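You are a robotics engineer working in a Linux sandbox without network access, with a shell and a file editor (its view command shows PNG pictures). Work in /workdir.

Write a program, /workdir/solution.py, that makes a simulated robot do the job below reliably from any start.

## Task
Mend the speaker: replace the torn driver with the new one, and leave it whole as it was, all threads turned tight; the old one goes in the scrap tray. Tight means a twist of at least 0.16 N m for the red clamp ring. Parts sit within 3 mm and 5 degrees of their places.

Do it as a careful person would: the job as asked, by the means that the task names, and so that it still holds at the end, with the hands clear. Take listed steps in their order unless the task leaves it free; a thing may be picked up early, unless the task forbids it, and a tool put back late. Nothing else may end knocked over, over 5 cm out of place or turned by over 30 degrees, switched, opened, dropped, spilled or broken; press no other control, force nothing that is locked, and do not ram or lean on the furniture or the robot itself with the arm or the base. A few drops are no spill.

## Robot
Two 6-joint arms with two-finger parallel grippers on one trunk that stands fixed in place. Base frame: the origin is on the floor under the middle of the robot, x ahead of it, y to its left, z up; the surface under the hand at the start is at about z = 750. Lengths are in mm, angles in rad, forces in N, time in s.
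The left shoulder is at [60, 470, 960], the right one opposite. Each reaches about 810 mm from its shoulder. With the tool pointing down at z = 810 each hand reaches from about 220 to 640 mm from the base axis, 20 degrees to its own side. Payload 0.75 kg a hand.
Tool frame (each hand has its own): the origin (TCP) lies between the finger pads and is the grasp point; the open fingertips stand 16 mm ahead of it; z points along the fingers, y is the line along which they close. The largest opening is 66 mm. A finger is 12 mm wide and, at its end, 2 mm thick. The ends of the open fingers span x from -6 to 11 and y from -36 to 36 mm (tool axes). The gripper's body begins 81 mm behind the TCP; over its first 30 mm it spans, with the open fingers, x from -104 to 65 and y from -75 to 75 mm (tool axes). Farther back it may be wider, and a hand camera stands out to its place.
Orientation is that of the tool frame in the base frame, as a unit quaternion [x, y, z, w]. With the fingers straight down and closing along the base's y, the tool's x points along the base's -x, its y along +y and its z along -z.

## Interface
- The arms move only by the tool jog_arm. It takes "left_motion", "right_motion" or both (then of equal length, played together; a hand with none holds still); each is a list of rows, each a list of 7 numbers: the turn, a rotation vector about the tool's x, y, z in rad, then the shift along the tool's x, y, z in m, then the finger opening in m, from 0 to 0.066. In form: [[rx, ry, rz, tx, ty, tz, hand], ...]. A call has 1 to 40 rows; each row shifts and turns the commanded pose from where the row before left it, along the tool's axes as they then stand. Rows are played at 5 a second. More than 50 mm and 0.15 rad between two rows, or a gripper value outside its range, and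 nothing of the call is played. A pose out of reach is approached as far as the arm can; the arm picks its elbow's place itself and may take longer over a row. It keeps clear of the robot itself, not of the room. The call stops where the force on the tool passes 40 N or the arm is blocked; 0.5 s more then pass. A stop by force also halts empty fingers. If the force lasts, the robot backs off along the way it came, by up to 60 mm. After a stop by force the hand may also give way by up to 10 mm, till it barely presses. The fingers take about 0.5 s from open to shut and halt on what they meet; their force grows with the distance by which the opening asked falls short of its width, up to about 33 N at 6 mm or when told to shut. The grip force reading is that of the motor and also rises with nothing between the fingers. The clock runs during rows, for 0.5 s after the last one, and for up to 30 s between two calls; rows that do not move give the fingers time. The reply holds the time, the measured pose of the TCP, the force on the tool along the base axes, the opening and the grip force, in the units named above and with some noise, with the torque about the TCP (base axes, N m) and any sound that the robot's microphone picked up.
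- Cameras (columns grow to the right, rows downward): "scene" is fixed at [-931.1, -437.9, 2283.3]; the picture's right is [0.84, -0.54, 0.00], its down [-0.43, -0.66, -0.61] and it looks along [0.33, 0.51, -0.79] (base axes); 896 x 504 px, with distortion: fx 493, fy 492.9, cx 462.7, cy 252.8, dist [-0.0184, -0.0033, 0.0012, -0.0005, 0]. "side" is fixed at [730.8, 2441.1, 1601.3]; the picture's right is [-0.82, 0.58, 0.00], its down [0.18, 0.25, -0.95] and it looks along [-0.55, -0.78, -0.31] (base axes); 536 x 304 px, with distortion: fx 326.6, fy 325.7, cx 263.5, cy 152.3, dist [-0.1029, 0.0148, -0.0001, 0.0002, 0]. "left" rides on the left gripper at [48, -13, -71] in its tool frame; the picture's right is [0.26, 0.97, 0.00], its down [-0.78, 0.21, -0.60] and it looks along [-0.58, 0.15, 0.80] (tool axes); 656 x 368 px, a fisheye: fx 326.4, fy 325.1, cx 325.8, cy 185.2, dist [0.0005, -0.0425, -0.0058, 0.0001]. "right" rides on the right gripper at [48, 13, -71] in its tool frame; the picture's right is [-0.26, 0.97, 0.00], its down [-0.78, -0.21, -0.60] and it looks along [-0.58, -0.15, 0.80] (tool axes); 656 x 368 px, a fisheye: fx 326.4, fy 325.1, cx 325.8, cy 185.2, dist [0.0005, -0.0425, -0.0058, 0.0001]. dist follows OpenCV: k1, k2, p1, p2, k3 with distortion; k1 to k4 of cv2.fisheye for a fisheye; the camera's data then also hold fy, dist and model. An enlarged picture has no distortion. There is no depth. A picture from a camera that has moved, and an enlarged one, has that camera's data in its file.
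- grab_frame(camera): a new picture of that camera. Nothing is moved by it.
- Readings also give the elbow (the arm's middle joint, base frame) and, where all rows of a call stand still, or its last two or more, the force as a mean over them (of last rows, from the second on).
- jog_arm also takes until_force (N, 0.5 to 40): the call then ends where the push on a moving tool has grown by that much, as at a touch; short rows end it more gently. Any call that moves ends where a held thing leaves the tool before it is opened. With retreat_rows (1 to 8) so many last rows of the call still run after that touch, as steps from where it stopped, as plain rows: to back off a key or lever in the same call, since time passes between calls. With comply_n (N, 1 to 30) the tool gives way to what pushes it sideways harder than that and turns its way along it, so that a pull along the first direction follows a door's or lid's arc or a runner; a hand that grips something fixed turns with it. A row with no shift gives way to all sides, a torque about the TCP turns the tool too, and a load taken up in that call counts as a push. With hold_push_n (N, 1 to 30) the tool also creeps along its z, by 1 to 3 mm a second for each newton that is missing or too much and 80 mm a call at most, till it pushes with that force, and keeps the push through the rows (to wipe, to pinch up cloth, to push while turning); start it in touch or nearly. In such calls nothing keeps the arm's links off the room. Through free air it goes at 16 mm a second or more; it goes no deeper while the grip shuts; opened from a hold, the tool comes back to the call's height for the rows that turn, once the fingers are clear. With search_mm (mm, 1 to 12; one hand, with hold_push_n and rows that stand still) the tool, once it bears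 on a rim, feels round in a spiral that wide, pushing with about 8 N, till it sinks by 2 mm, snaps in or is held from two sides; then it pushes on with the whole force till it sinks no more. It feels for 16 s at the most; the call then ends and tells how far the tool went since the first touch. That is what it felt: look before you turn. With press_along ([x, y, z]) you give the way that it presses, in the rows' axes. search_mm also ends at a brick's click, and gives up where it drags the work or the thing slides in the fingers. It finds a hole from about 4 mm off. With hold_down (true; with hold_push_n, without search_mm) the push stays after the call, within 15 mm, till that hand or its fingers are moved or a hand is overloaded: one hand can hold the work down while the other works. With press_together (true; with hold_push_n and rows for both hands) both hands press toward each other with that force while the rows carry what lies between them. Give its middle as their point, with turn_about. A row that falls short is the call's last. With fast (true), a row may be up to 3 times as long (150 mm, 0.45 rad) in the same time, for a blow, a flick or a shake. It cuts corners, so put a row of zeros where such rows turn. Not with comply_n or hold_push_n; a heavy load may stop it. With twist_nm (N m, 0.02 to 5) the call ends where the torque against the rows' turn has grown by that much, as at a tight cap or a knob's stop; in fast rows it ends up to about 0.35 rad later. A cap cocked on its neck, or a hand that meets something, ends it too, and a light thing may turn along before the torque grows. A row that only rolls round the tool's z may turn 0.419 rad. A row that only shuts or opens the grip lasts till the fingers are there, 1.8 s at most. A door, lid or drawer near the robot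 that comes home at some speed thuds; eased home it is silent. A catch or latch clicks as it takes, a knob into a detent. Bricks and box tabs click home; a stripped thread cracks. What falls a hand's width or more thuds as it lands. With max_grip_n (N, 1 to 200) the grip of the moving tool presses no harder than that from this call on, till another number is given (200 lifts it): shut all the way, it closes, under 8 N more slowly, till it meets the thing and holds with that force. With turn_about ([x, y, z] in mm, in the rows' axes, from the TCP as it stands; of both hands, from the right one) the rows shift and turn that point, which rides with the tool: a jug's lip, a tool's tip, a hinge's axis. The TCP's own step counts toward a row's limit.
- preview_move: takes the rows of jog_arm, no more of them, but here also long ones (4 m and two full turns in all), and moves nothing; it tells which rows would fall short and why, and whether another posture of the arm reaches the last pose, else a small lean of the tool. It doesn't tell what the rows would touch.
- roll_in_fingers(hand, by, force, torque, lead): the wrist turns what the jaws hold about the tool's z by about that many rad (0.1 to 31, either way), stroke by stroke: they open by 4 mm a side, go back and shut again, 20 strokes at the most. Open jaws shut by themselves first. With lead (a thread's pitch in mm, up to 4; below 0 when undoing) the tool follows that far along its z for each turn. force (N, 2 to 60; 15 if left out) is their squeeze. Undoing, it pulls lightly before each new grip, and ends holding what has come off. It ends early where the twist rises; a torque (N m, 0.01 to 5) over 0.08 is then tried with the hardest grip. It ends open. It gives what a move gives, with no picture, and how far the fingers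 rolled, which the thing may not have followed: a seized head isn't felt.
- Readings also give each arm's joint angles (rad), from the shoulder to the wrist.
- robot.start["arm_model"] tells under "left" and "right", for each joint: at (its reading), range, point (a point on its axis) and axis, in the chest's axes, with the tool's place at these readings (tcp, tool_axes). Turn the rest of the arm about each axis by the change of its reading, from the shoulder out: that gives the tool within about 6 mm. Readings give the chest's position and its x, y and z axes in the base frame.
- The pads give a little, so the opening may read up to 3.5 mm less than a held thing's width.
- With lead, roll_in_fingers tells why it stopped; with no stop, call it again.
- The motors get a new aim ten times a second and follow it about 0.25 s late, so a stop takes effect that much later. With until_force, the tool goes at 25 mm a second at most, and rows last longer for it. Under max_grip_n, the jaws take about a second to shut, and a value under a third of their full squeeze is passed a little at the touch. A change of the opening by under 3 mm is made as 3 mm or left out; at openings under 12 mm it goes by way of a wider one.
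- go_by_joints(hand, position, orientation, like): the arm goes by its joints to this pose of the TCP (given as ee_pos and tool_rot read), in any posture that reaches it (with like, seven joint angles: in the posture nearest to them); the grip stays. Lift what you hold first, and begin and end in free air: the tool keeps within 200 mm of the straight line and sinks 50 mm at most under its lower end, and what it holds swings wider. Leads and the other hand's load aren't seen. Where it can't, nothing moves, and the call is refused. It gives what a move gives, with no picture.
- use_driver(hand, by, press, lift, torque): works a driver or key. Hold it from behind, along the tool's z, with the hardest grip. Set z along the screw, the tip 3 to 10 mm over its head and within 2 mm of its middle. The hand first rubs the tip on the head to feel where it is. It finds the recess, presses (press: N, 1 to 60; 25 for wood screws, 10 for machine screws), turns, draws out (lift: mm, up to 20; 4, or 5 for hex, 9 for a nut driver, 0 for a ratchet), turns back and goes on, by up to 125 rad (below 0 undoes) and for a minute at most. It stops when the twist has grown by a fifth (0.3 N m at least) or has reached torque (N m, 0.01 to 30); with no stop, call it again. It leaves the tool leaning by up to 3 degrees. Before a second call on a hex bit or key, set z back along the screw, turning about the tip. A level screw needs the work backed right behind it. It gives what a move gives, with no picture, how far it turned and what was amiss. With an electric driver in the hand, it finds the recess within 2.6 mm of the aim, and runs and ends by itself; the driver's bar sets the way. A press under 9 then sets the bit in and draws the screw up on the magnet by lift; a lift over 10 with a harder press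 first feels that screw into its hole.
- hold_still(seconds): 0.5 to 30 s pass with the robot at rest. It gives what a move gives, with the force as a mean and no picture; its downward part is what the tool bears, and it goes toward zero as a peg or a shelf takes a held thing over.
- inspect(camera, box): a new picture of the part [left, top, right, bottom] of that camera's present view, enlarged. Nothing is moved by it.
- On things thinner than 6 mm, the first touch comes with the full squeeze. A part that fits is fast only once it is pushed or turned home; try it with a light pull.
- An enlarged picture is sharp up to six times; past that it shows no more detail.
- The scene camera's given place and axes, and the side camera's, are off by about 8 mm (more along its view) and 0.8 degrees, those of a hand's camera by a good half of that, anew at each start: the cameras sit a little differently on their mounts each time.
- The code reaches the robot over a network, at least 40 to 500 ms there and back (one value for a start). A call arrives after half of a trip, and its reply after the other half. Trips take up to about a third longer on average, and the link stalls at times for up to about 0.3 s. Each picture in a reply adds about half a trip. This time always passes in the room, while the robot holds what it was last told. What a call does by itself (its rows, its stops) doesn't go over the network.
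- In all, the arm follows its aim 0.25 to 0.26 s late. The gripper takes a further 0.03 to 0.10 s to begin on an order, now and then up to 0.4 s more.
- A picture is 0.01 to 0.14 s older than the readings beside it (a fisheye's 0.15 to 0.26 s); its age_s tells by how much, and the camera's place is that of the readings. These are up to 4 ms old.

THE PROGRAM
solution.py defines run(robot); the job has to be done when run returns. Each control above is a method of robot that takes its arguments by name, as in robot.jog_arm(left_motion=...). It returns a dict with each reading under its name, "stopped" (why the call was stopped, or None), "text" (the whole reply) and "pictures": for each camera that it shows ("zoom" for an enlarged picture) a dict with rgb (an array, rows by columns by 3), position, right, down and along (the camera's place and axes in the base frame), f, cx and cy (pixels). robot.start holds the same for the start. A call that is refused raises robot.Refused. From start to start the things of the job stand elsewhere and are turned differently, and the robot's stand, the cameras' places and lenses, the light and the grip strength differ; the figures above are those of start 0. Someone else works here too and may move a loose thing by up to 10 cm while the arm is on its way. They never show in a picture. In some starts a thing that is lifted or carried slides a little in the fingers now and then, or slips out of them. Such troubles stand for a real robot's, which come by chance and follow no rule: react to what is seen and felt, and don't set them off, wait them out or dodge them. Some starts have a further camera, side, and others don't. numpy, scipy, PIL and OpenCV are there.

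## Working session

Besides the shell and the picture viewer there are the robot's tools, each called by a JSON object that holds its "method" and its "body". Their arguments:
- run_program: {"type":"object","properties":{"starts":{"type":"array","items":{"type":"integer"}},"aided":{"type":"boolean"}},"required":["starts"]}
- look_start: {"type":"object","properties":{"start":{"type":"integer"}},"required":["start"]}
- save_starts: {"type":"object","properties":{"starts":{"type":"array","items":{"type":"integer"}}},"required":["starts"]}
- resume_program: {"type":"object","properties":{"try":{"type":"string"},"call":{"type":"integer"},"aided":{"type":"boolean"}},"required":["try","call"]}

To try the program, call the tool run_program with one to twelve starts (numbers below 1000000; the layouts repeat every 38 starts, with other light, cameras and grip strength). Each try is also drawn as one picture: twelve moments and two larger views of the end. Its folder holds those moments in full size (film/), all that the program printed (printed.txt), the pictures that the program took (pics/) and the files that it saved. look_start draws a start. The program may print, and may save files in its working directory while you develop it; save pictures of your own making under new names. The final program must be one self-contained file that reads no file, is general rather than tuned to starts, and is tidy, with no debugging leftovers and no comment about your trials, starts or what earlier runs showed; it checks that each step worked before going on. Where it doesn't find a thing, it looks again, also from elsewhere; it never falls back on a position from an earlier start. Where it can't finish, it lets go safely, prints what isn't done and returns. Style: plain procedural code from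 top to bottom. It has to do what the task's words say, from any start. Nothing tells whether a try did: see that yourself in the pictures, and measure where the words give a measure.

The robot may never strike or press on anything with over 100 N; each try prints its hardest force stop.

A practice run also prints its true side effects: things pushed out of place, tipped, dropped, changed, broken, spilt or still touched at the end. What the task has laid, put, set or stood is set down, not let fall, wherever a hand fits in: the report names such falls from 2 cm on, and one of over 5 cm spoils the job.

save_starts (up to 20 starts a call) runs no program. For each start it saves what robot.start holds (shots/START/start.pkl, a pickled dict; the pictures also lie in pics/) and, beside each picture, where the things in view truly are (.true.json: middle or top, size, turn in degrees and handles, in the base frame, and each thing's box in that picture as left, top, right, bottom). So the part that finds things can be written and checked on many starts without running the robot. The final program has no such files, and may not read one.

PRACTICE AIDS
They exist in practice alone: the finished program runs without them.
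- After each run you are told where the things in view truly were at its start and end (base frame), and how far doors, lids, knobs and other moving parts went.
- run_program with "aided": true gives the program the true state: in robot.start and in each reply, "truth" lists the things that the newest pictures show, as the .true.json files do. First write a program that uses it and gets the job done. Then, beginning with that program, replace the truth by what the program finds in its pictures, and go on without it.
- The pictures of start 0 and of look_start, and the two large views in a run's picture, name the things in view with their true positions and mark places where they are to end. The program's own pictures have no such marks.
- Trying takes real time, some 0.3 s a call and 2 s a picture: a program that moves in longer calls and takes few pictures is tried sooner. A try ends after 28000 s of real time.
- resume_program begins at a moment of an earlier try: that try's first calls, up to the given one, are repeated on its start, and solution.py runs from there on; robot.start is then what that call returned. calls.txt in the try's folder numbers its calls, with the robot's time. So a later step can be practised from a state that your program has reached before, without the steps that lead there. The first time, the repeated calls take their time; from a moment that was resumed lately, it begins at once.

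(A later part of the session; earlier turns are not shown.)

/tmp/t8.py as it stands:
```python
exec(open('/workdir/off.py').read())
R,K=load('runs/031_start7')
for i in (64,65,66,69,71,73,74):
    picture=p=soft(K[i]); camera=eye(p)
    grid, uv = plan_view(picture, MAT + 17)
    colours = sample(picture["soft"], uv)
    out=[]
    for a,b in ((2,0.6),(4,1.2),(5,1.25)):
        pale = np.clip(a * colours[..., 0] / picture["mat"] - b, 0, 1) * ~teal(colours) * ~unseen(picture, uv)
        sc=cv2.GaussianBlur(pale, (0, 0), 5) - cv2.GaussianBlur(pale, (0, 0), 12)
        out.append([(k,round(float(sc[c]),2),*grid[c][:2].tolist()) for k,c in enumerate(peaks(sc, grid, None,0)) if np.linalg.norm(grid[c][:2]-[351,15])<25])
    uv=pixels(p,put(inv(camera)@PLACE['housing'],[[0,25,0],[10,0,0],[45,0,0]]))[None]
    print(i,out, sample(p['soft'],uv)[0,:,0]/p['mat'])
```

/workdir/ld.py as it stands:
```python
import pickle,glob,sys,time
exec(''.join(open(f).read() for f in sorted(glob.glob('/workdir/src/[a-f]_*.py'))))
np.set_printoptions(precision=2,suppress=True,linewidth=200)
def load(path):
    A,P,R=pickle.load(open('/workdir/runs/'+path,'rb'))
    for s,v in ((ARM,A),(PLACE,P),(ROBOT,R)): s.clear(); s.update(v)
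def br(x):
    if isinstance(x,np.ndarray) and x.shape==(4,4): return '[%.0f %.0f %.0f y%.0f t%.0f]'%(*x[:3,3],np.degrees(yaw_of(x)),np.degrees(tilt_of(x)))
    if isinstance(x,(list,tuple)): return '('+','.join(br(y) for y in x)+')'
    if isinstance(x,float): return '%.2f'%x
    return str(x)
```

```bash
cd /workdir; ls; wc -l src/*; cat src/f_job.py
```

```text
base.py
build.sh
cam.py
crop.py
d1.py
d2.py
dev.py
dtest.py
e1.py
e2.py
e3.py
ed.py
falldbg.py
fallset.py
falltest.py
fallview.py
fit1.py
fit2.py
fit3.py
fit4.py
fit5.py
fit6.py
heldset.py
heldtest.py
heldtest2.py
heldtest3.py
heldview.py
hist.py
kin.py
last.sh
ld.py
leads.py
legtest.py
lg.sh
lint.py
maps.py
mc.py
mont.py
mp.py
off.py
old
overdbg.py
overfit.py
overtest.py
p1.py
p2.py
pics
plan_test.py
rc.py
rel.py
runs
shots
solution.py
src
st.py
start0
t1.py
t119.py
t2.py
t3.py
t4.py
t5.py
t6.py
t7.py
t8.py
tmp
view.py
vis.py
x1.py
x2.py
x3.py
x4.py
x5.py
x6.py
x7.py
x_common.py
y1.py
y10.py
y11.py
y12.py
y13.py
y2.py
y3.py
y4.py
y5.py
y6.py
y7.py
y8.py
y9.py
z1.py
  217 src/a_geom.py
  261 src/b_move.py
  240 src/c_vis.py
  559 src/d_find.py
  313 src/e_plan.py
  646 src/f_job.py
 2236 total


# ---------------------------------------------------------------- taking and laying

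def find(hand, name, heading=None):
    """Look at a thing where it should stand. If it stands elsewhere, the step has to be planned anew."""
    before = PLACE[name]
    if not look_at(hand, name, heading):
        locate(name)
    if has_moved(name, before):
        raise Mishap("the %s has moved" % name)


def confirm(hand, name, picture=None, sure=0.0):
    """Measure a thing anew from where the hand is; a match below sure only tells that it is still there."""
    before = PLACE[name]
    shown = see(hand, name, picture)
    astray = name in ("speaker", "grille") and distance(before, PLACE[name]) < 30   # the rows of holes mislead a fit
    if shown < sure and (astray or not has_moved(name, before)):
        note(name, before)
    if not shown or has_moved(name, before):
        raise Mishap("the %s is not where it was" % name)


def shut(hand, name):
    if abs(grip(hand, 0) - WIDTH[name]) > 2.5:
        raise Mishap("the fingers missed the %s" % name)
    ARM[hand]["grips"] = name


def come_round(hand, goal, above):
    """Line the open fingers up this far above a grasp and lower them to it."""
    move(hand, raised(goal, above), step=8)
    settle(hand, raised(goal, above), 1.2, 4)
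    move(hand, goal, step=4, free=False)
    if where(hand)[2, 3] > goal[2, 3] + 6:
        raise Mishap("the fingers came down on something")
    settle(hand, goal, 0.9, 2)


def reach_for(hand, name, way):
    """Bring the open fingers to the sides of a thing."""
    def goal():
        return grasp_pose(name, PLACE[name], *way)

    ARM[hand]["opening"] = OPENING[name]
    find(hand, name, yaw_of(PLACE[name]) + way[0])
    travel(hand, raised(goal(), DEPTH[name] + 25))
    confirm(hand, name, None, 0.7 if name in ROUND else 0.85)
    come_round(hand, goal(), DEPTH[name] + 9)


def note_grasp(hand, name):
    riders = {rider: inv(PLACE[name]) @ PLACE[rider] for rider in riders_of(name)}
    for rider in riders:
        del PLACE[rider]
    grasp = inv(where(hand)) @ PLACE[name]
    grasp[1, 3] = 0
    ARM[hand].update(holds=name, grasp=grasp, riders=riders, source=PLACE.pop(name), maps=[])
    ROBOT["fallen"].discard(name)
    if not lies(held(hand)) and see_held(hand) and distance(held(hand), ARM[hand]["source"]) > 15:
        let_go(hand)
        raise Mishap("the %s has moved" % name)


def note_release(hand, T):
    arm = ARM[hand]
    PLACE[arm["holds"]], arm["holds"] = T, None
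    PLACE.update({rider: T @ seat for rider, seat in arm["riders"].items()})


def holding_at(hand, T):
    """The tool's pose that has the held thing at this pose."""
    return T @ inv(ARM[hand]["grasp"])


def carry(hand, target, extra=0):
    """Bring the held thing over a pose, low, but clear of all that stands on the way."""
    arm, start, heights = ARM[hand], held(hand), relief()
    points = np.vstack([corners(arm["holds"]) * [size, size, 1] for size in (0.4, 0.8, 1.15)]
                       + [put(inv(arm["grasp"]), hand_points(arm["width"]))])
    length = max(distance(start, target), 60 * abs(wrap(yaw_of(target) - yaw_of(start))))
    way = [level(between(start, target, s)) for s in np.linspace(0, 1, int(length / 10) + 2)]
    margin = extra + LEEWAY.get(arm["holds"], 10)
    clear = MAT + margin + np.array([(height_under(heights, put(T, points)) - points[:, 2]).max() for T in way])
    steps = np.abs(np.arange(len(way))[:, None] - np.arange(len(way)))
    tops = (clear - 7 * np.maximum(0, steps - 2)).max(1)
    if start[2, 3] < tops[0] - 3:
        move(hand, raised(where(hand), tops[0] - start[2, 3]), step=5, free=False)
    move(hand, *[holding_at(hand, raised(T, top - T[2, 3])) for T, top in zip(way[1:], tops[1:])], step=15)


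def let_go(hand):
    name, T = ARM[hand]["holds"], held(hand)
    note_release(hand, T if tilt_of(T) > 1.2 else level(T))
    relax(hand)
    grip(hand, OPENING[name])
    move(hand, raised(where(hand), DEPTH[name] + 12), step=4)


def set_down(hand, spot, extra=0):
    """Stand the held thing on the mat or in the tray. Where it does not come down, two more spots are tried."""
    arm, name = ARM[hand], ARM[hand]["holds"]
    carry(hand, spot, extra)
    see_held(hand)
    for step in (14, 7, 0, -7):   # it may hang lower than it seems to, so feel for the touch
        if held(hand)[2, 3] > spot[2, 3] + step:
            move(hand, holding_at(hand, raised(spot, step)), step=3.5, free=False)
        above = held(hand)[2, 3] - spot[2, 3]
        if above > step + 6:
            break
    if above < 12:
        arm["grasp"] = inv(where(hand)) @ raised(held(hand), -above)
    elif len(arm["maps"]) < 2 and (name != "speaker" or latched()):
        arm["maps"].append(ROBOT["bare"])
        ROBOT["bare"] = ROBOT["bare"] & ~footprint(name, spot, 1)
        raise Mishap("something lies where the %s was to stand" % name)
    elif arm["maps"]:   # the spots were not to blame
        ROBOT["bare"] = arm["maps"][0]
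    let_go(hand)


def target_of(hand):
    """The seat of the held part; a round one keeps a turn that suits the arm."""
    name = ARM[hand]["holds"]
    seat, T = seat_of(name), held(hand)
    if name not in ROUND:
        return seat
    yaw = yaw_of(T) + wrap(bearing(hand, seat) - bearing(hand, T))
    targets = [upright(*seat[:3, 3], yaw + extra) for extra in SWIVELS]
    return max(targets, key=lambda target: handy(hand, holding_at(hand, target)))


def fit_in(hand, entry, rest):
    """Lower the held part into its seat. It meets that at the height entry above it and comes to lie at rest."""
    name = ARM[hand]["holds"]
    for x, y in ((0, 0), (0, 0), (1.3, 0), (-1.3, 0), (0, 1.2), (0, -1.2)):
        carry(hand, target_of(hand))
        picture = photo(hand)
        see_held(hand, picture)
        if name in ROUND:
            confirm(hand, "housing", picture, 0.85)
        target = target_of(hand) @ shift(x, y, 0)
        thread_through(hand, holding_at(hand, raised(target, entry)), entry - rest + 6)
        if held(hand)[2, 3] < target[2, 3] + (entry + rest) / 2 or name == "grille" and latched():
            return
    raise Mishap("the %s does not go in" % name)


def stand_up(name):
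    """Take a round part that lies askew or hemmed in and stand it on the open mat; or else make room for that."""
    ROBOT["fallen"].add(name)
    look_for(name)
    heights = relief(name)
    way = way_to_stand(name, OPENING[name], 5, heights)
    neighbour = not way and room_for(name)
    if neighbour:
        return bring(*neighbour)
    way = way or way_to_stand(name, WIDTH[name] + 9, 2.5, cv2.erode(heights, np.ones((3, 3))))
    if not way:
        raise Mishap("no hand can take the %s as it lies" % name)
    hand, opening, figures, end = way
    ROBOT["tried"].append(askew_grasp(name, *figures)[0])
    ARM[hand]["opening"] = opening
    park(OTHER[hand])
    travel(hand, lookout(askew_grasp(name, *figures)[0]))
    confirm(hand, name, None, 0.7)
    come_round(hand, askew_grasp(name, *figures)[0], 32)
    shut(hand, "magnet" if name != "ring" and overturned(PLACE[name]) else name)
    note_grasp(hand, name)
    travel(hand, raised(end, 12))
    move(hand, raised(end, -5), step=2.5, free=False)
    let_go(hand)
    take_stock(name)


def plan(name, target, leans):
    way = next_leg(name, target, leans)
    if not way:
        for other in [other for other, T in PLACE.items() if other == name or on_mat(other, T)]:
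            look_for(other)
        raise Mishap("no hand can bring the %s to its place" % name)
    return way


def press_on(hand):
    """Press the grille down until it snaps on. Tells whether it did."""
    for force in (10, 16, 22, 28):
        if bear_down(hand, force)["stopped"] or latched():
            break
    return latched()


def close_grille():
    """Press the grille back on with the fingertips if it has been heard coming loose."""
    if not latched():
        (hand, way, _), _ = plan("speaker", PLACE["speaker"], LEANS)
        ARM[hand]["opening"] = 40
        find(hand, "speaker")
        touch = grasp_pose("speaker", level(PLACE["speaker"]), *way, depth=2)
        travel(hand, raised(touch, 15))
        move(hand, touch, step=3, free=False)
        snapped = press_on(hand)
        relax(hand)
        find(hand, "speaker")
        if not snapped:
            note_open()
            raise Mishap("the grille stays loose")


def fetch(name, leans, target=None):
    """Take a thing with a hand that reaches the target, or its seat, handing it on by way of the mat if need be."""
    for _ in range(6):
        if name in ROUND and (lies(PLACE[name]) or not can_take(name)):
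            stand_up(name)
            continue
        if name == "speaker":
            close_grille()
        (hand, way, stop), last = plan(name, seat_of(name) if target is None else target, leans)
        if last and target is None:
            find(hand, SEAT[name][0], yaw_of(stop) + way[0])
            if name == "grille":
                travel(hand, raised(grasp_pose(name, seat_of(name), *way), 25))
                confirm(hand, "housing", None, 0.85)
        reach_for(hand, name, way)
        shut(hand, name)
        if name == "speaker" and not latched():
            raise Mishap("the grip has loosened the grille")
        note_grasp(hand, name)
        if last:
            return hand
        set_down(hand, stop)
    raise Mishap("the %s cannot be brought within reach" % name)


def is_seated(name, within):
    return name in PLACE and (np.abs(gap_between(seat_of(name), PLACE[name])[:3]) < within).all()


def looks_seated(hand, name, within):
    """See whether a part lies in its seat."""
    host = SEAT[name][0]
    for turn in (0, 0.6):
        if not look_at(hand, host, bearing(hand, PLACE[host]) + turn):
            locate(host)
        if see(hand, name) and is_seated(name, within):
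            return True
    locate(name)
    return False


def tray_filled():
    """See whether something covers part of the tray's floor."""
    hand = nearest_first(PLACE["tray"])[0]
    if not look_at(hand, "tray"):
        return False
    picture, floor = photo(hand), np.mgrid[-38:39:3, -28:29:3, -8:-7].reshape(3, -1).T
    return (~reddish(colours_at(picture, inv(eye(picture)) @ PLACE["tray"], floor), 1.3)).sum() > 0.045 * len(floor)


def take_stock(name):
    """See where a thing that slipped out has landed, and whether the housing has stayed put."""
    if name == "old driver" and tray_filled():
        return note(name, seat_of(name))
    ROBOT["fallen"].add(name)
    look_for(name)
    if name == "grille" and is_seated(name, (10, 10, 14)):
        note_closed()
    elif "housing" in PLACE and name not in ("housing", "grille"):
        place = PLACE.pop(name)
        look_for("housing")
        PLACE[name] = place
    if name in PLACE and on_mat(name, PLACE[name]) and not lies(PLACE[name]):
        ROBOT["fallen"].discard(name)


def note_open():
    """From now on, take the speaker for the parts that it is made of."""
    PLACE["grille"] = T = PLACE.pop("speaker")
    PLACE["housing"] = upright(*T[:2, 3], MAT + HEIGHT["housing"], yaw_of(T))
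    PLACE["old driver" if "new driver" in PLACE else "new driver"] = seat_of("new driver")
    PLACE["ring"] = seat_of("ring")


def note_closed():
    PLACE["speaker"] = PLACE.pop("grille")
    for name in ("housing", "ring", "old driver", "new driver"):
        if name in PLACE and distance(PLACE[name], PLACE["speaker"]) < 35:
            del PLACE[name]


def withdraw(hand):
    """Take the grille up off the housing, then over the ring and away from the other hand."""
    for _ in range(3):
        lift = MAT + HEIGHT["speaker"] + 31 - held(hand)[2, 3]
        if lift > 3:
            move(hand, raised(where(hand), lift), step=4, free=False)
    start = raised(where(hand), max(0, MAT + HEIGHT["speaker"] + 46 - held(hand)[2, 3]))
    away = start[:3, 2] * [-1, -1, 0] / np.linalg.norm(start[:2, 2])
    move(hand, shift(*10 * away) @ start, shift(*70 * away) @ start, step=6)


def clear_hands():
    """Put down what the hands hold, open them and take them out of the way. Looks for what has slipped out."""
    lost = []
    for hand in sorted(HANDS, key=lambda hand: -where(hand)[2, 3]):
        arm = ARM[hand]
        name = arm["holds"]
        if name and not arm["grips"]:
            lost.append(name)
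            note_release(hand, upright(*held(hand)[:2, 3], MAT + HEIGHT[name], yaw_of(held(hand))))
        if arm["holds"] == "grille" and ARM[OTHER[hand]]["grips"]:
            withdraw(hand)
        if not arm["holds"] and not arm["parked"]:
            arm.update(grips=None, anchored=False)
            relax(hand)
            if arm["width"] > 25:
                grip(hand, min(66, arm["width"] + 18))
            move(hand, aloft(where(hand)), step=8, free=False)
            arm["opening"] = 66
            park(hand)
    for hand in HANDS:
        if ARM[hand]["holds"]:
            see_held(hand)
            set_down(hand, spot_aside(hand), 12)
            park(hand)
    for name in lost:
        take_stock(name)


# ---------------------------------------------------------------- the ring's thread

STROKE = 2.7   # the wrist rolls this far either way
FREE = 4.8     # the ring rests this far above its seat where its thread begins
PITCH = 1.5


def regrip_ring(hand, angle, way):
    """Open the fingers round the ring on the boss, roll to this angle and grip it anew, ready to turn it that way."""
    arm = ARM[hand]
    relax(hand)
    if arm["opening"] == 0:
        grip(hand, 55)
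    leads = []
    for goal in (angle - 0.1 * way, angle):
        roll(hand, goal, 0.35)
        leads.append(arm["order"][5] - arm["q"][5])
    arm["play"][5] = sorted(leads)
    confirm(hand, "ring")
    T = where(hand)
    settle(hand, grasp_pose("ring", PLACE["ring"], np.arctan2(-T[0, 1], T[1, 1]) - yaw_of(PLACE["ring"]), 0), 1.0)
    shut(hand, "ring")


def twist(hand):
    """The torque that the wrist's roll bears, beyond its friction."""
    arm = ARM[hand]
    lead = arm["order"][5] - arm["q"][5]
    return abs(lead - np.clip(lead, *arm["play"][5])) * STIFFNESS[5]


def housing_turn(hand):
    """By how much the housing has turned on the mat since it was last seen."""
    before = PLACE["housing"]
    see(hand, "housing")
    return wrap(yaw_of(PLACE["housing"]) - yaw_of(before))


def lifts_off(hand):
    """Try whether the gripped ring comes away without the housing."""
    start, housing, ring = where(hand), PLACE["housing"], PLACE["ring"]
    move(hand, raised(start, 10), step=2, free=False)
    picture = photo(hand)
    PLACE["ring"] = raised(ring, where(hand)[2, 3] - start[2, 3])
    see(hand, "ring", picture)
    top = PLACE.pop("ring")
    see(hand, "housing", picture)
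    PLACE["ring"] = top
    if top[2, 3] > seat_of("ring")[2, 3] + FREE + 3.5:
        return True
    move(hand, start, step=2, free=False)
    note("housing", housing)
    PLACE["ring"] = ring
    return False


def loosen(hand):
    """Break the gripped ring loose. Pressing down keeps the housing from turning along."""
    for force in (12, 17, 23):
        bear_down(hand, force)
        roll(hand, rolled(hand) + 0.7, 0.07)
        if abs(housing_turn(hand)) < 0.1 and twist(hand) < 0.15:
            return
    raise Mishap("the ring does not come loose")


def unscrew(hand):
    """Undo the ring and lift it off."""
    enough = 2 * np.pi * FREE / PITCH
    regrip_ring(hand, 0 if ROBOT["undone"] > enough else -STROKE, 1)
    for stroke in range(8):
        if ROBOT["undone"] > enough and lifts_off(hand):
            ROBOT["threaded"] = False
            note_grasp(hand, "ring")
            move(hand, raised(where(hand), 18), step=4, free=False)
            roll(hand, 0, 0.3)
            return
        if stroke:
            regrip_ring(hand, -STROKE, 1)
        start = rolled(hand)
        if stroke == 0:
            loosen(hand)
        bear_down(hand, 3)
        roll(hand, STROKE, 0.3)
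        ROBOT["undone"] += rolled(hand) - start
    raise Mishap("the ring does not come off")


def tighten(hand):
    """Under a firm press, wind the wrist on in small steps. Tells whether the ring took the full twist."""
    regrip_ring(hand, min(STROKE, rolled(hand) + 1.5), -1)
    bear_down(hand, 15)
    twists = [0.0]
    for count in range(1, 37):
        roll(hand, ARM[hand]["order"][5] * roll_sense(hand) - (0.02 if twists[-1] > 0.3 else 0.04), 0.025)
        twists.append(twist(hand))
        if min(twists[-2:]) > 0.34 or count > 16 and np.mean(twists[-14:]) > 0.22:
            return True
        if count > 12 and np.mean(twists[-12:]) < 0.05:
            break
    return False


def screw_on(hand):
    """Run the gripped ring down its thread. Tells whether it got tight."""
    ROBOT["threaded"] = True
    quick = 2 * np.pi * (min(FREE, PLACE["ring"][2, 3] - seat_of("ring")[2, 3]) / PITCH - 0.9)
    for stroke in range(10):
        if stroke:
            regrip_ring(hand, STROKE, -1)
        bear_down(hand, 6)
        start = rolled(hand)
        stopped = quick > 0 and roll(hand, max(-STROKE, start - quick), 0.25, twist_nm=0.15)["stopped"]
        quick -= start - rolled(hand)
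        if not stopped and rolled(hand) > 0.1 - STROKE:
            quick = 0
            stopped = roll(hand, -STROKE, 0.08, twist_nm=0.08)["stopped"]
        if stopped and tighten(hand):
            return True
    return False


# ---------------------------------------------------------------- the steps
# Each step does what is left of it, so that it can be begun anew after a mishap.

def bring(name, target):
    hand = fetch(name, LEANS, target)
    set_down(hand, target)
    find(hand, name)


def housing_hand():
    """The hand that works on the housing, which is first brought within its reach if need be."""
    if not worker_for(PLACE["housing"]):
        bring("housing", work_spot("housing"))
    hand = worker_for(PLACE["housing"])
    if not hand:
        raise Mishap("the housing is out of reach")
    return hand


def pull_grille():
    """Hold the housing down with one hand and pull the grille off with the other. Gives that hand."""
    puller = puller_for(PLACE["speaker"], relief("speaker"), 20)
    if not puller:
        bring("speaker", work_spot("speaker"))
        close_grille()
        calibrate()
        puller = puller_for(PLACE["speaker"], relief("speaker"), 20) or puller_for(PLACE["speaker"], relief("speaker"))
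    if not puller:
        raise Mishap("the speaker is not within reach of both hands")
    holder = OTHER[puller]
    find(holder, "speaker")
    for hand, above in ((holder, 48), (puller, 20)):
        ARM[hand]["opening"] = 66
        travel(hand, raised(pull_poses(PLACE["speaker"], puller)[hand] @ shift(0, 0, -70), 25))
        before = PLACE["speaker"]
        if hand == holder:
            confirm(hand, "speaker", None, 0.68)
        elif see(hand, "speaker", None, 5) < 0.68 or distance(before, PLACE["speaker"]) > 5:
            PLACE["speaker"] = before
        come_round(hand, pull_poses(PLACE["speaker"], puller)[hand], above)
        shut(hand, "speaker")
    grasp = inv(where(puller)) @ PLACE["speaker"]
    start = {hand: where(hand) for hand in HANDS}
    for lift in [*range(4, 37, 4), 12, 30, 38, 44, 12, 40, 50]:
        move(puller, raised(start[puller], lift), step=2, free=False)
        rise = {hand: where(hand)[2, 3] - start[hand][2, 3] for hand in HANDS}
        if rise[puller] - rise[holder] > 7:
            break
    else:
        raise Mishap("the grille does not come off")
    note_open()
    ARM[puller].update(holds="grille", grips="grille", grasp=grasp, riders={}, source=PLACE.pop("grille"), maps=[])
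    withdraw(puller)
    relax(holder)
    grip(holder, 66)
    move(holder, raised(where(holder), 45), step=5)
    park(holder)
    see_held(puller)
    return puller


def put_aside(name):
    """Take a part that has come to lie on the housing off it."""
    if not on_mat(name, PLACE[name]):
        hand = fetch(name, LEANS, PLACE[name])
        set_down(hand, spot_aside(hand))


def remove_grille():
    if "speaker" in PLACE:
        hand = pull_grille()
        set_down(hand, spot_aside(hand))
    put_aside("grille")


def ring_on_boss():
    return ROBOT["threaded"] or is_seated("ring", (3, 3, FREE + 3))


def reach_for_ring():
    """Bring a hand's open fingers round the ring on the boss. Gives that hand."""
    hand = housing_hand()
    find(hand, "housing")
    seat = seat_of("ring")
    PLACE["ring"] = raised(seat, np.clip(PLACE["ring"][2, 3] - seat[2, 3], 0, FREE))
    reach_for(hand, "ring", (turns(hand, "ring", PLACE["ring"])[0], 0))
    return hand


def remove_ring():
    if ring_on_boss():
        hand = reach_for_ring()
        unscrew(hand)
        set_down(hand, spot_aside(hand))
    put_aside("ring")


def scrap_old_driver():
    if not is_seated("old driver", (36, 26, 12)):
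        hand = fetch("old driver", LEANS)
        carry(hand, target_of(hand))
        confirm(hand, "tray")
        set_down(hand, target_of(hand))
        if not looks_seated(hand, "old driver", (36, 26, 12)):
            raise Mishap("the torn driver does not lie in the tray")


def insert_new_driver():
    if not is_seated("new driver", (2, 2, 2.5)):
        housing_hand()
        hand = fetch("new driver", LEANS[:1])
        fit_in(hand, 15, 0)
        let_go(hand)
        if not looks_seated(hand, "new driver", (2, 2, 2.5)):
            raise Mishap("the new driver does not sit in the housing")


def refit_ring():
    if ring_on_boss():
        hand = reach_for_ring()
        shut(hand, "ring")
    else:
        housing_hand()
        hand = fetch("ring", LEANS[:1])
        fit_in(hand, 15.5, FREE)
        note_release(hand, level(held(hand)))
    tight = screw_on(hand)
    relax(hand)
    grip(hand, 55)
    move(hand, raised(where(hand), 25), step=4)
    if not (looks_seated(hand, "ring", (2, 2, 1.5)) and tight):
        ROBOT["undone"] = 2 * np.pi * (PLACE["ring"][2, 3] - seat_of("ring")[2, 3]) / PITCH
        remove_ring()
        insert_new_driver()
        raise Mishap("the ring did not run down tight")


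def refit_grille():
    housing_hand()
    hand = fetch("grille", LEANS[:1])
    ROBOT["heard"] = "pop"
    for _ in range(3):
        fit_in(hand, 8, 2)
        if press_on(hand):
            let_go(hand)
            return note_closed()
    raise Mishap("the grille does not snap on")


def return_speaker():
    """Stand the speaker where it stood at first, and see that its grille is still fast."""
    home = ROBOT["home"]
    if "speaker" not in PLACE:
        put_aside("grille")
        refit_grille()
    look_for("speaker")
    if distance(PLACE["speaker"], home) > 25 or abs(wrap(yaw_of(PLACE["speaker"]) - yaw_of(home))) > 0.25:
        bring("speaker", home)
    close_grille()


def attempt(step):
    for tries in range(10):
        try:
            if tries:
                clear_hands()
            return step()
        except Mishap as mishap:
            print("Once more:", mishap)
    raise RuntimeError("ten attempts have failed")


def run(robot):
    set_up(robot)
    steps = {"look over the mat": survey,
             "take the grille off": remove_grille,
             "take the clamp ring off": remove_ring,
             "put the torn driver in the scrap tray": scrap_old_driver,
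             "put the new driver in": insert_new_driver,
             "screw the clamp ring tight": refit_ring,
             "press the grille on": refit_grille,
             "put the speaker back": return_speaker,
             "clear the hands": clear_hands}
    for k, step in enumerate(steps.values()):
        try:
            attempt(step)
        except (RuntimeError, robot.Refused) as reason:
            print("Stopped: %s. Not done: %s." % (reason, ", ".join(list(steps)[k:])))
            try:
                attempt(clear_hands)
            except (RuntimeError, robot.Refused) as reason:
                print("The hands are not clear: %s." % reason)
            return
    print("The speaker is mended.")
```

```bash
cd /workdir; cat t8.py; cat z1.py; cat build.sh; cat ed.py
```

```text
exec(open('/workdir/ld.py').read())
import re,os
rows=[]
runs=sorted(glob.glob('runs/0[345]*/log.txt'))[int(sys.argv[1])::2]
for f in runs:
    L=open(f).read()
    if not os.path.exists(f[:-7]+'keep.pkl'): continue
    m=re.search(r'>> lifts_off (\w+)\n(?:.*\n){0,2}?\s+detect ring pic (\d+) [\d.]+ [\d.]+ \[([-\d.]+) ([-\d.]+) ([-\d.]+)',L)
    hs=[x for x in re.finditer(r'detect housing pic (\d+) [\d.]+ [\d.]+ \[([-\d.]+) ([-\d.]+) ([-\d.]+) y([-\d]+)',L) if m and x.start()<m.start()]
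    if not m or not hs: continue
    load(f[5:-7]+'state.pkl'); K=pickle.load(open(f[:-7]+'keep.pkl','rb')); i=int(m[2])
    h=hs[-1]; H=upright(float(h[2]),float(h[3]),float(h[4]),np.radians(float(h[5])))
    R=upright(float(m[3]),float(m[4]),float(m[5]))
    p=K[i]; p['soft']=cv2.GaussianBlur(p['rgb'].astype(np.float32),(0,0),0.8)
    cam=p['eye']; p=dict(p,hidden=p['hidden'].copy()); cover(p,put(inv(cam)@R,corners('ring')))
    def shape(v):
        e=outline('housing',v+[BOSS,0,0]); e[:,0]-=BOSS; return e
    def m_at(up):
        return max(fit(p,inv(cam)@upright(*R[:2,3],H[2,3]+up,yaw_of(H)+t),shape,(3,2,1),[1,1,0.5,0.005,0.005,0.05],1.5)['match'] for t in (0,-0.08,0.08))
    M={up:m_at(up) for up in (0,12,20,-12,-20)}
    print(f[5:-8],'x x stay %.2f'%M[0],'up %.2f'%max(M[12],M[20]),'| as if lifted: wrong %.2f'%max(M[-12],M[-20]),'%.2f %.2f'%(M[12],M[20]))
def resume_at(robot, run, cp, call):
    restore(robot, '%s/%s' % (run, cp))
    rec = pickle.load(open('/workdir/runs/%s/rec.pkl' % run, 'rb'))
    nxt = [r for r in rec if r['call'] > call][0]
    for h in HANDS: ARM[h]['order'] = nxt['order'][h].copy()
    ROBOT['calls'] = call
    for t in robot.start.get('truth') or []: ROBOT.setdefault('truth', {})[t['name']] = t
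    read(robot.start)
def show(tag):
    photo('right'); r, h = truth('red clamp ring'), truth('black speaker housing')
    builtins.print(tag, 'ring', r['centre'], r['yaw'], r['tilt'], r['foot_top_z'], 'housing', h['centre'], h['yaw'], h['foot_top_z'], 'tw %.2f' % twist('right'), ROBOT['reply']['right_force'], ROBOT['reply']['right_torque'], where('right')[:3, 3].round(1), ROBOT['heard'][-30:])
def job(robot):
    resume_at(robot, '054_start147', 'cp133.pkl', 189)
    hand = 'right'
    ARM[hand].update(opening=0.0, grips='ring', parked=False)
    PLACE['housing'] = upright(393.6, -120.7, 787.8, np.radians(-81)); PLACE['ring'] = raised(seat_of('ring'), 4.8); PLACE['old driver'] = seat_of('new driver')
    show('start')
    def lift_test():
        relax(hand); start = where(hand)
        move(hand, raised(start, 7), step=2, free=False); show('lifted')
        up = truth('black speaker housing')['centre'][2] < 778.5 and truth('red clamp ring')['centre'][2] > 806
        if not up: move(hand, start, step=2, free=False)
        return up
    regrip_ring(hand, -1.0, -1)
    show('regripped')
    for back in (0.3, 0.8, 1.6):
        bear_down(hand, 6)
        a = rolled(hand)
        roll(hand, a - back, 0.1); show('in %.1f' % back)
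        bear_down(hand, 3)
        r = roll(hand, a + 0.5, 0.1, twist_nm=0.08); show('out %s' % r['stopped'])
        if lift_test(): break
        regrip_ring(hand, -1.0, -1)
run = wrap_run(job)
#!/bin/sh
# dev build: sources + dev helpers + given experiment files
cat src/[a-f]_*.py dev.py "$@" > solution.py
def sub(path, old, new):
    path='/workdir/src/'+path if '/' not in path else path
    s=open(path).read()
    assert s.count(old)==1, (path, s.count(old), old[:70])
    open(path,'w').write(s.replace(old,new))
def swap(path, name, new):
    "replace a top-level function"
    import re
    path='/workdir/src/'+path
    s=open(path).read()
    m=re.search(r'^def %s\(.*?(?=^\S|\Z)(?<=\n)' % name + '', s[s.index('def %s('%name):].replace('def %s('%name,'def %s('%name,1), re.S|re.M) if False else None
    a=s.index('\ndef %s('%name)+1
    m=re.search(r'\n\n\n(?=\S)', s[a:])
    b=a+m.end() if m else len(s)
    new=new.strip('\n')
    open(path,'w').write(s[:a]+(new+('\n\n\n' if m else '\n') if new else '')+s[b:])
```

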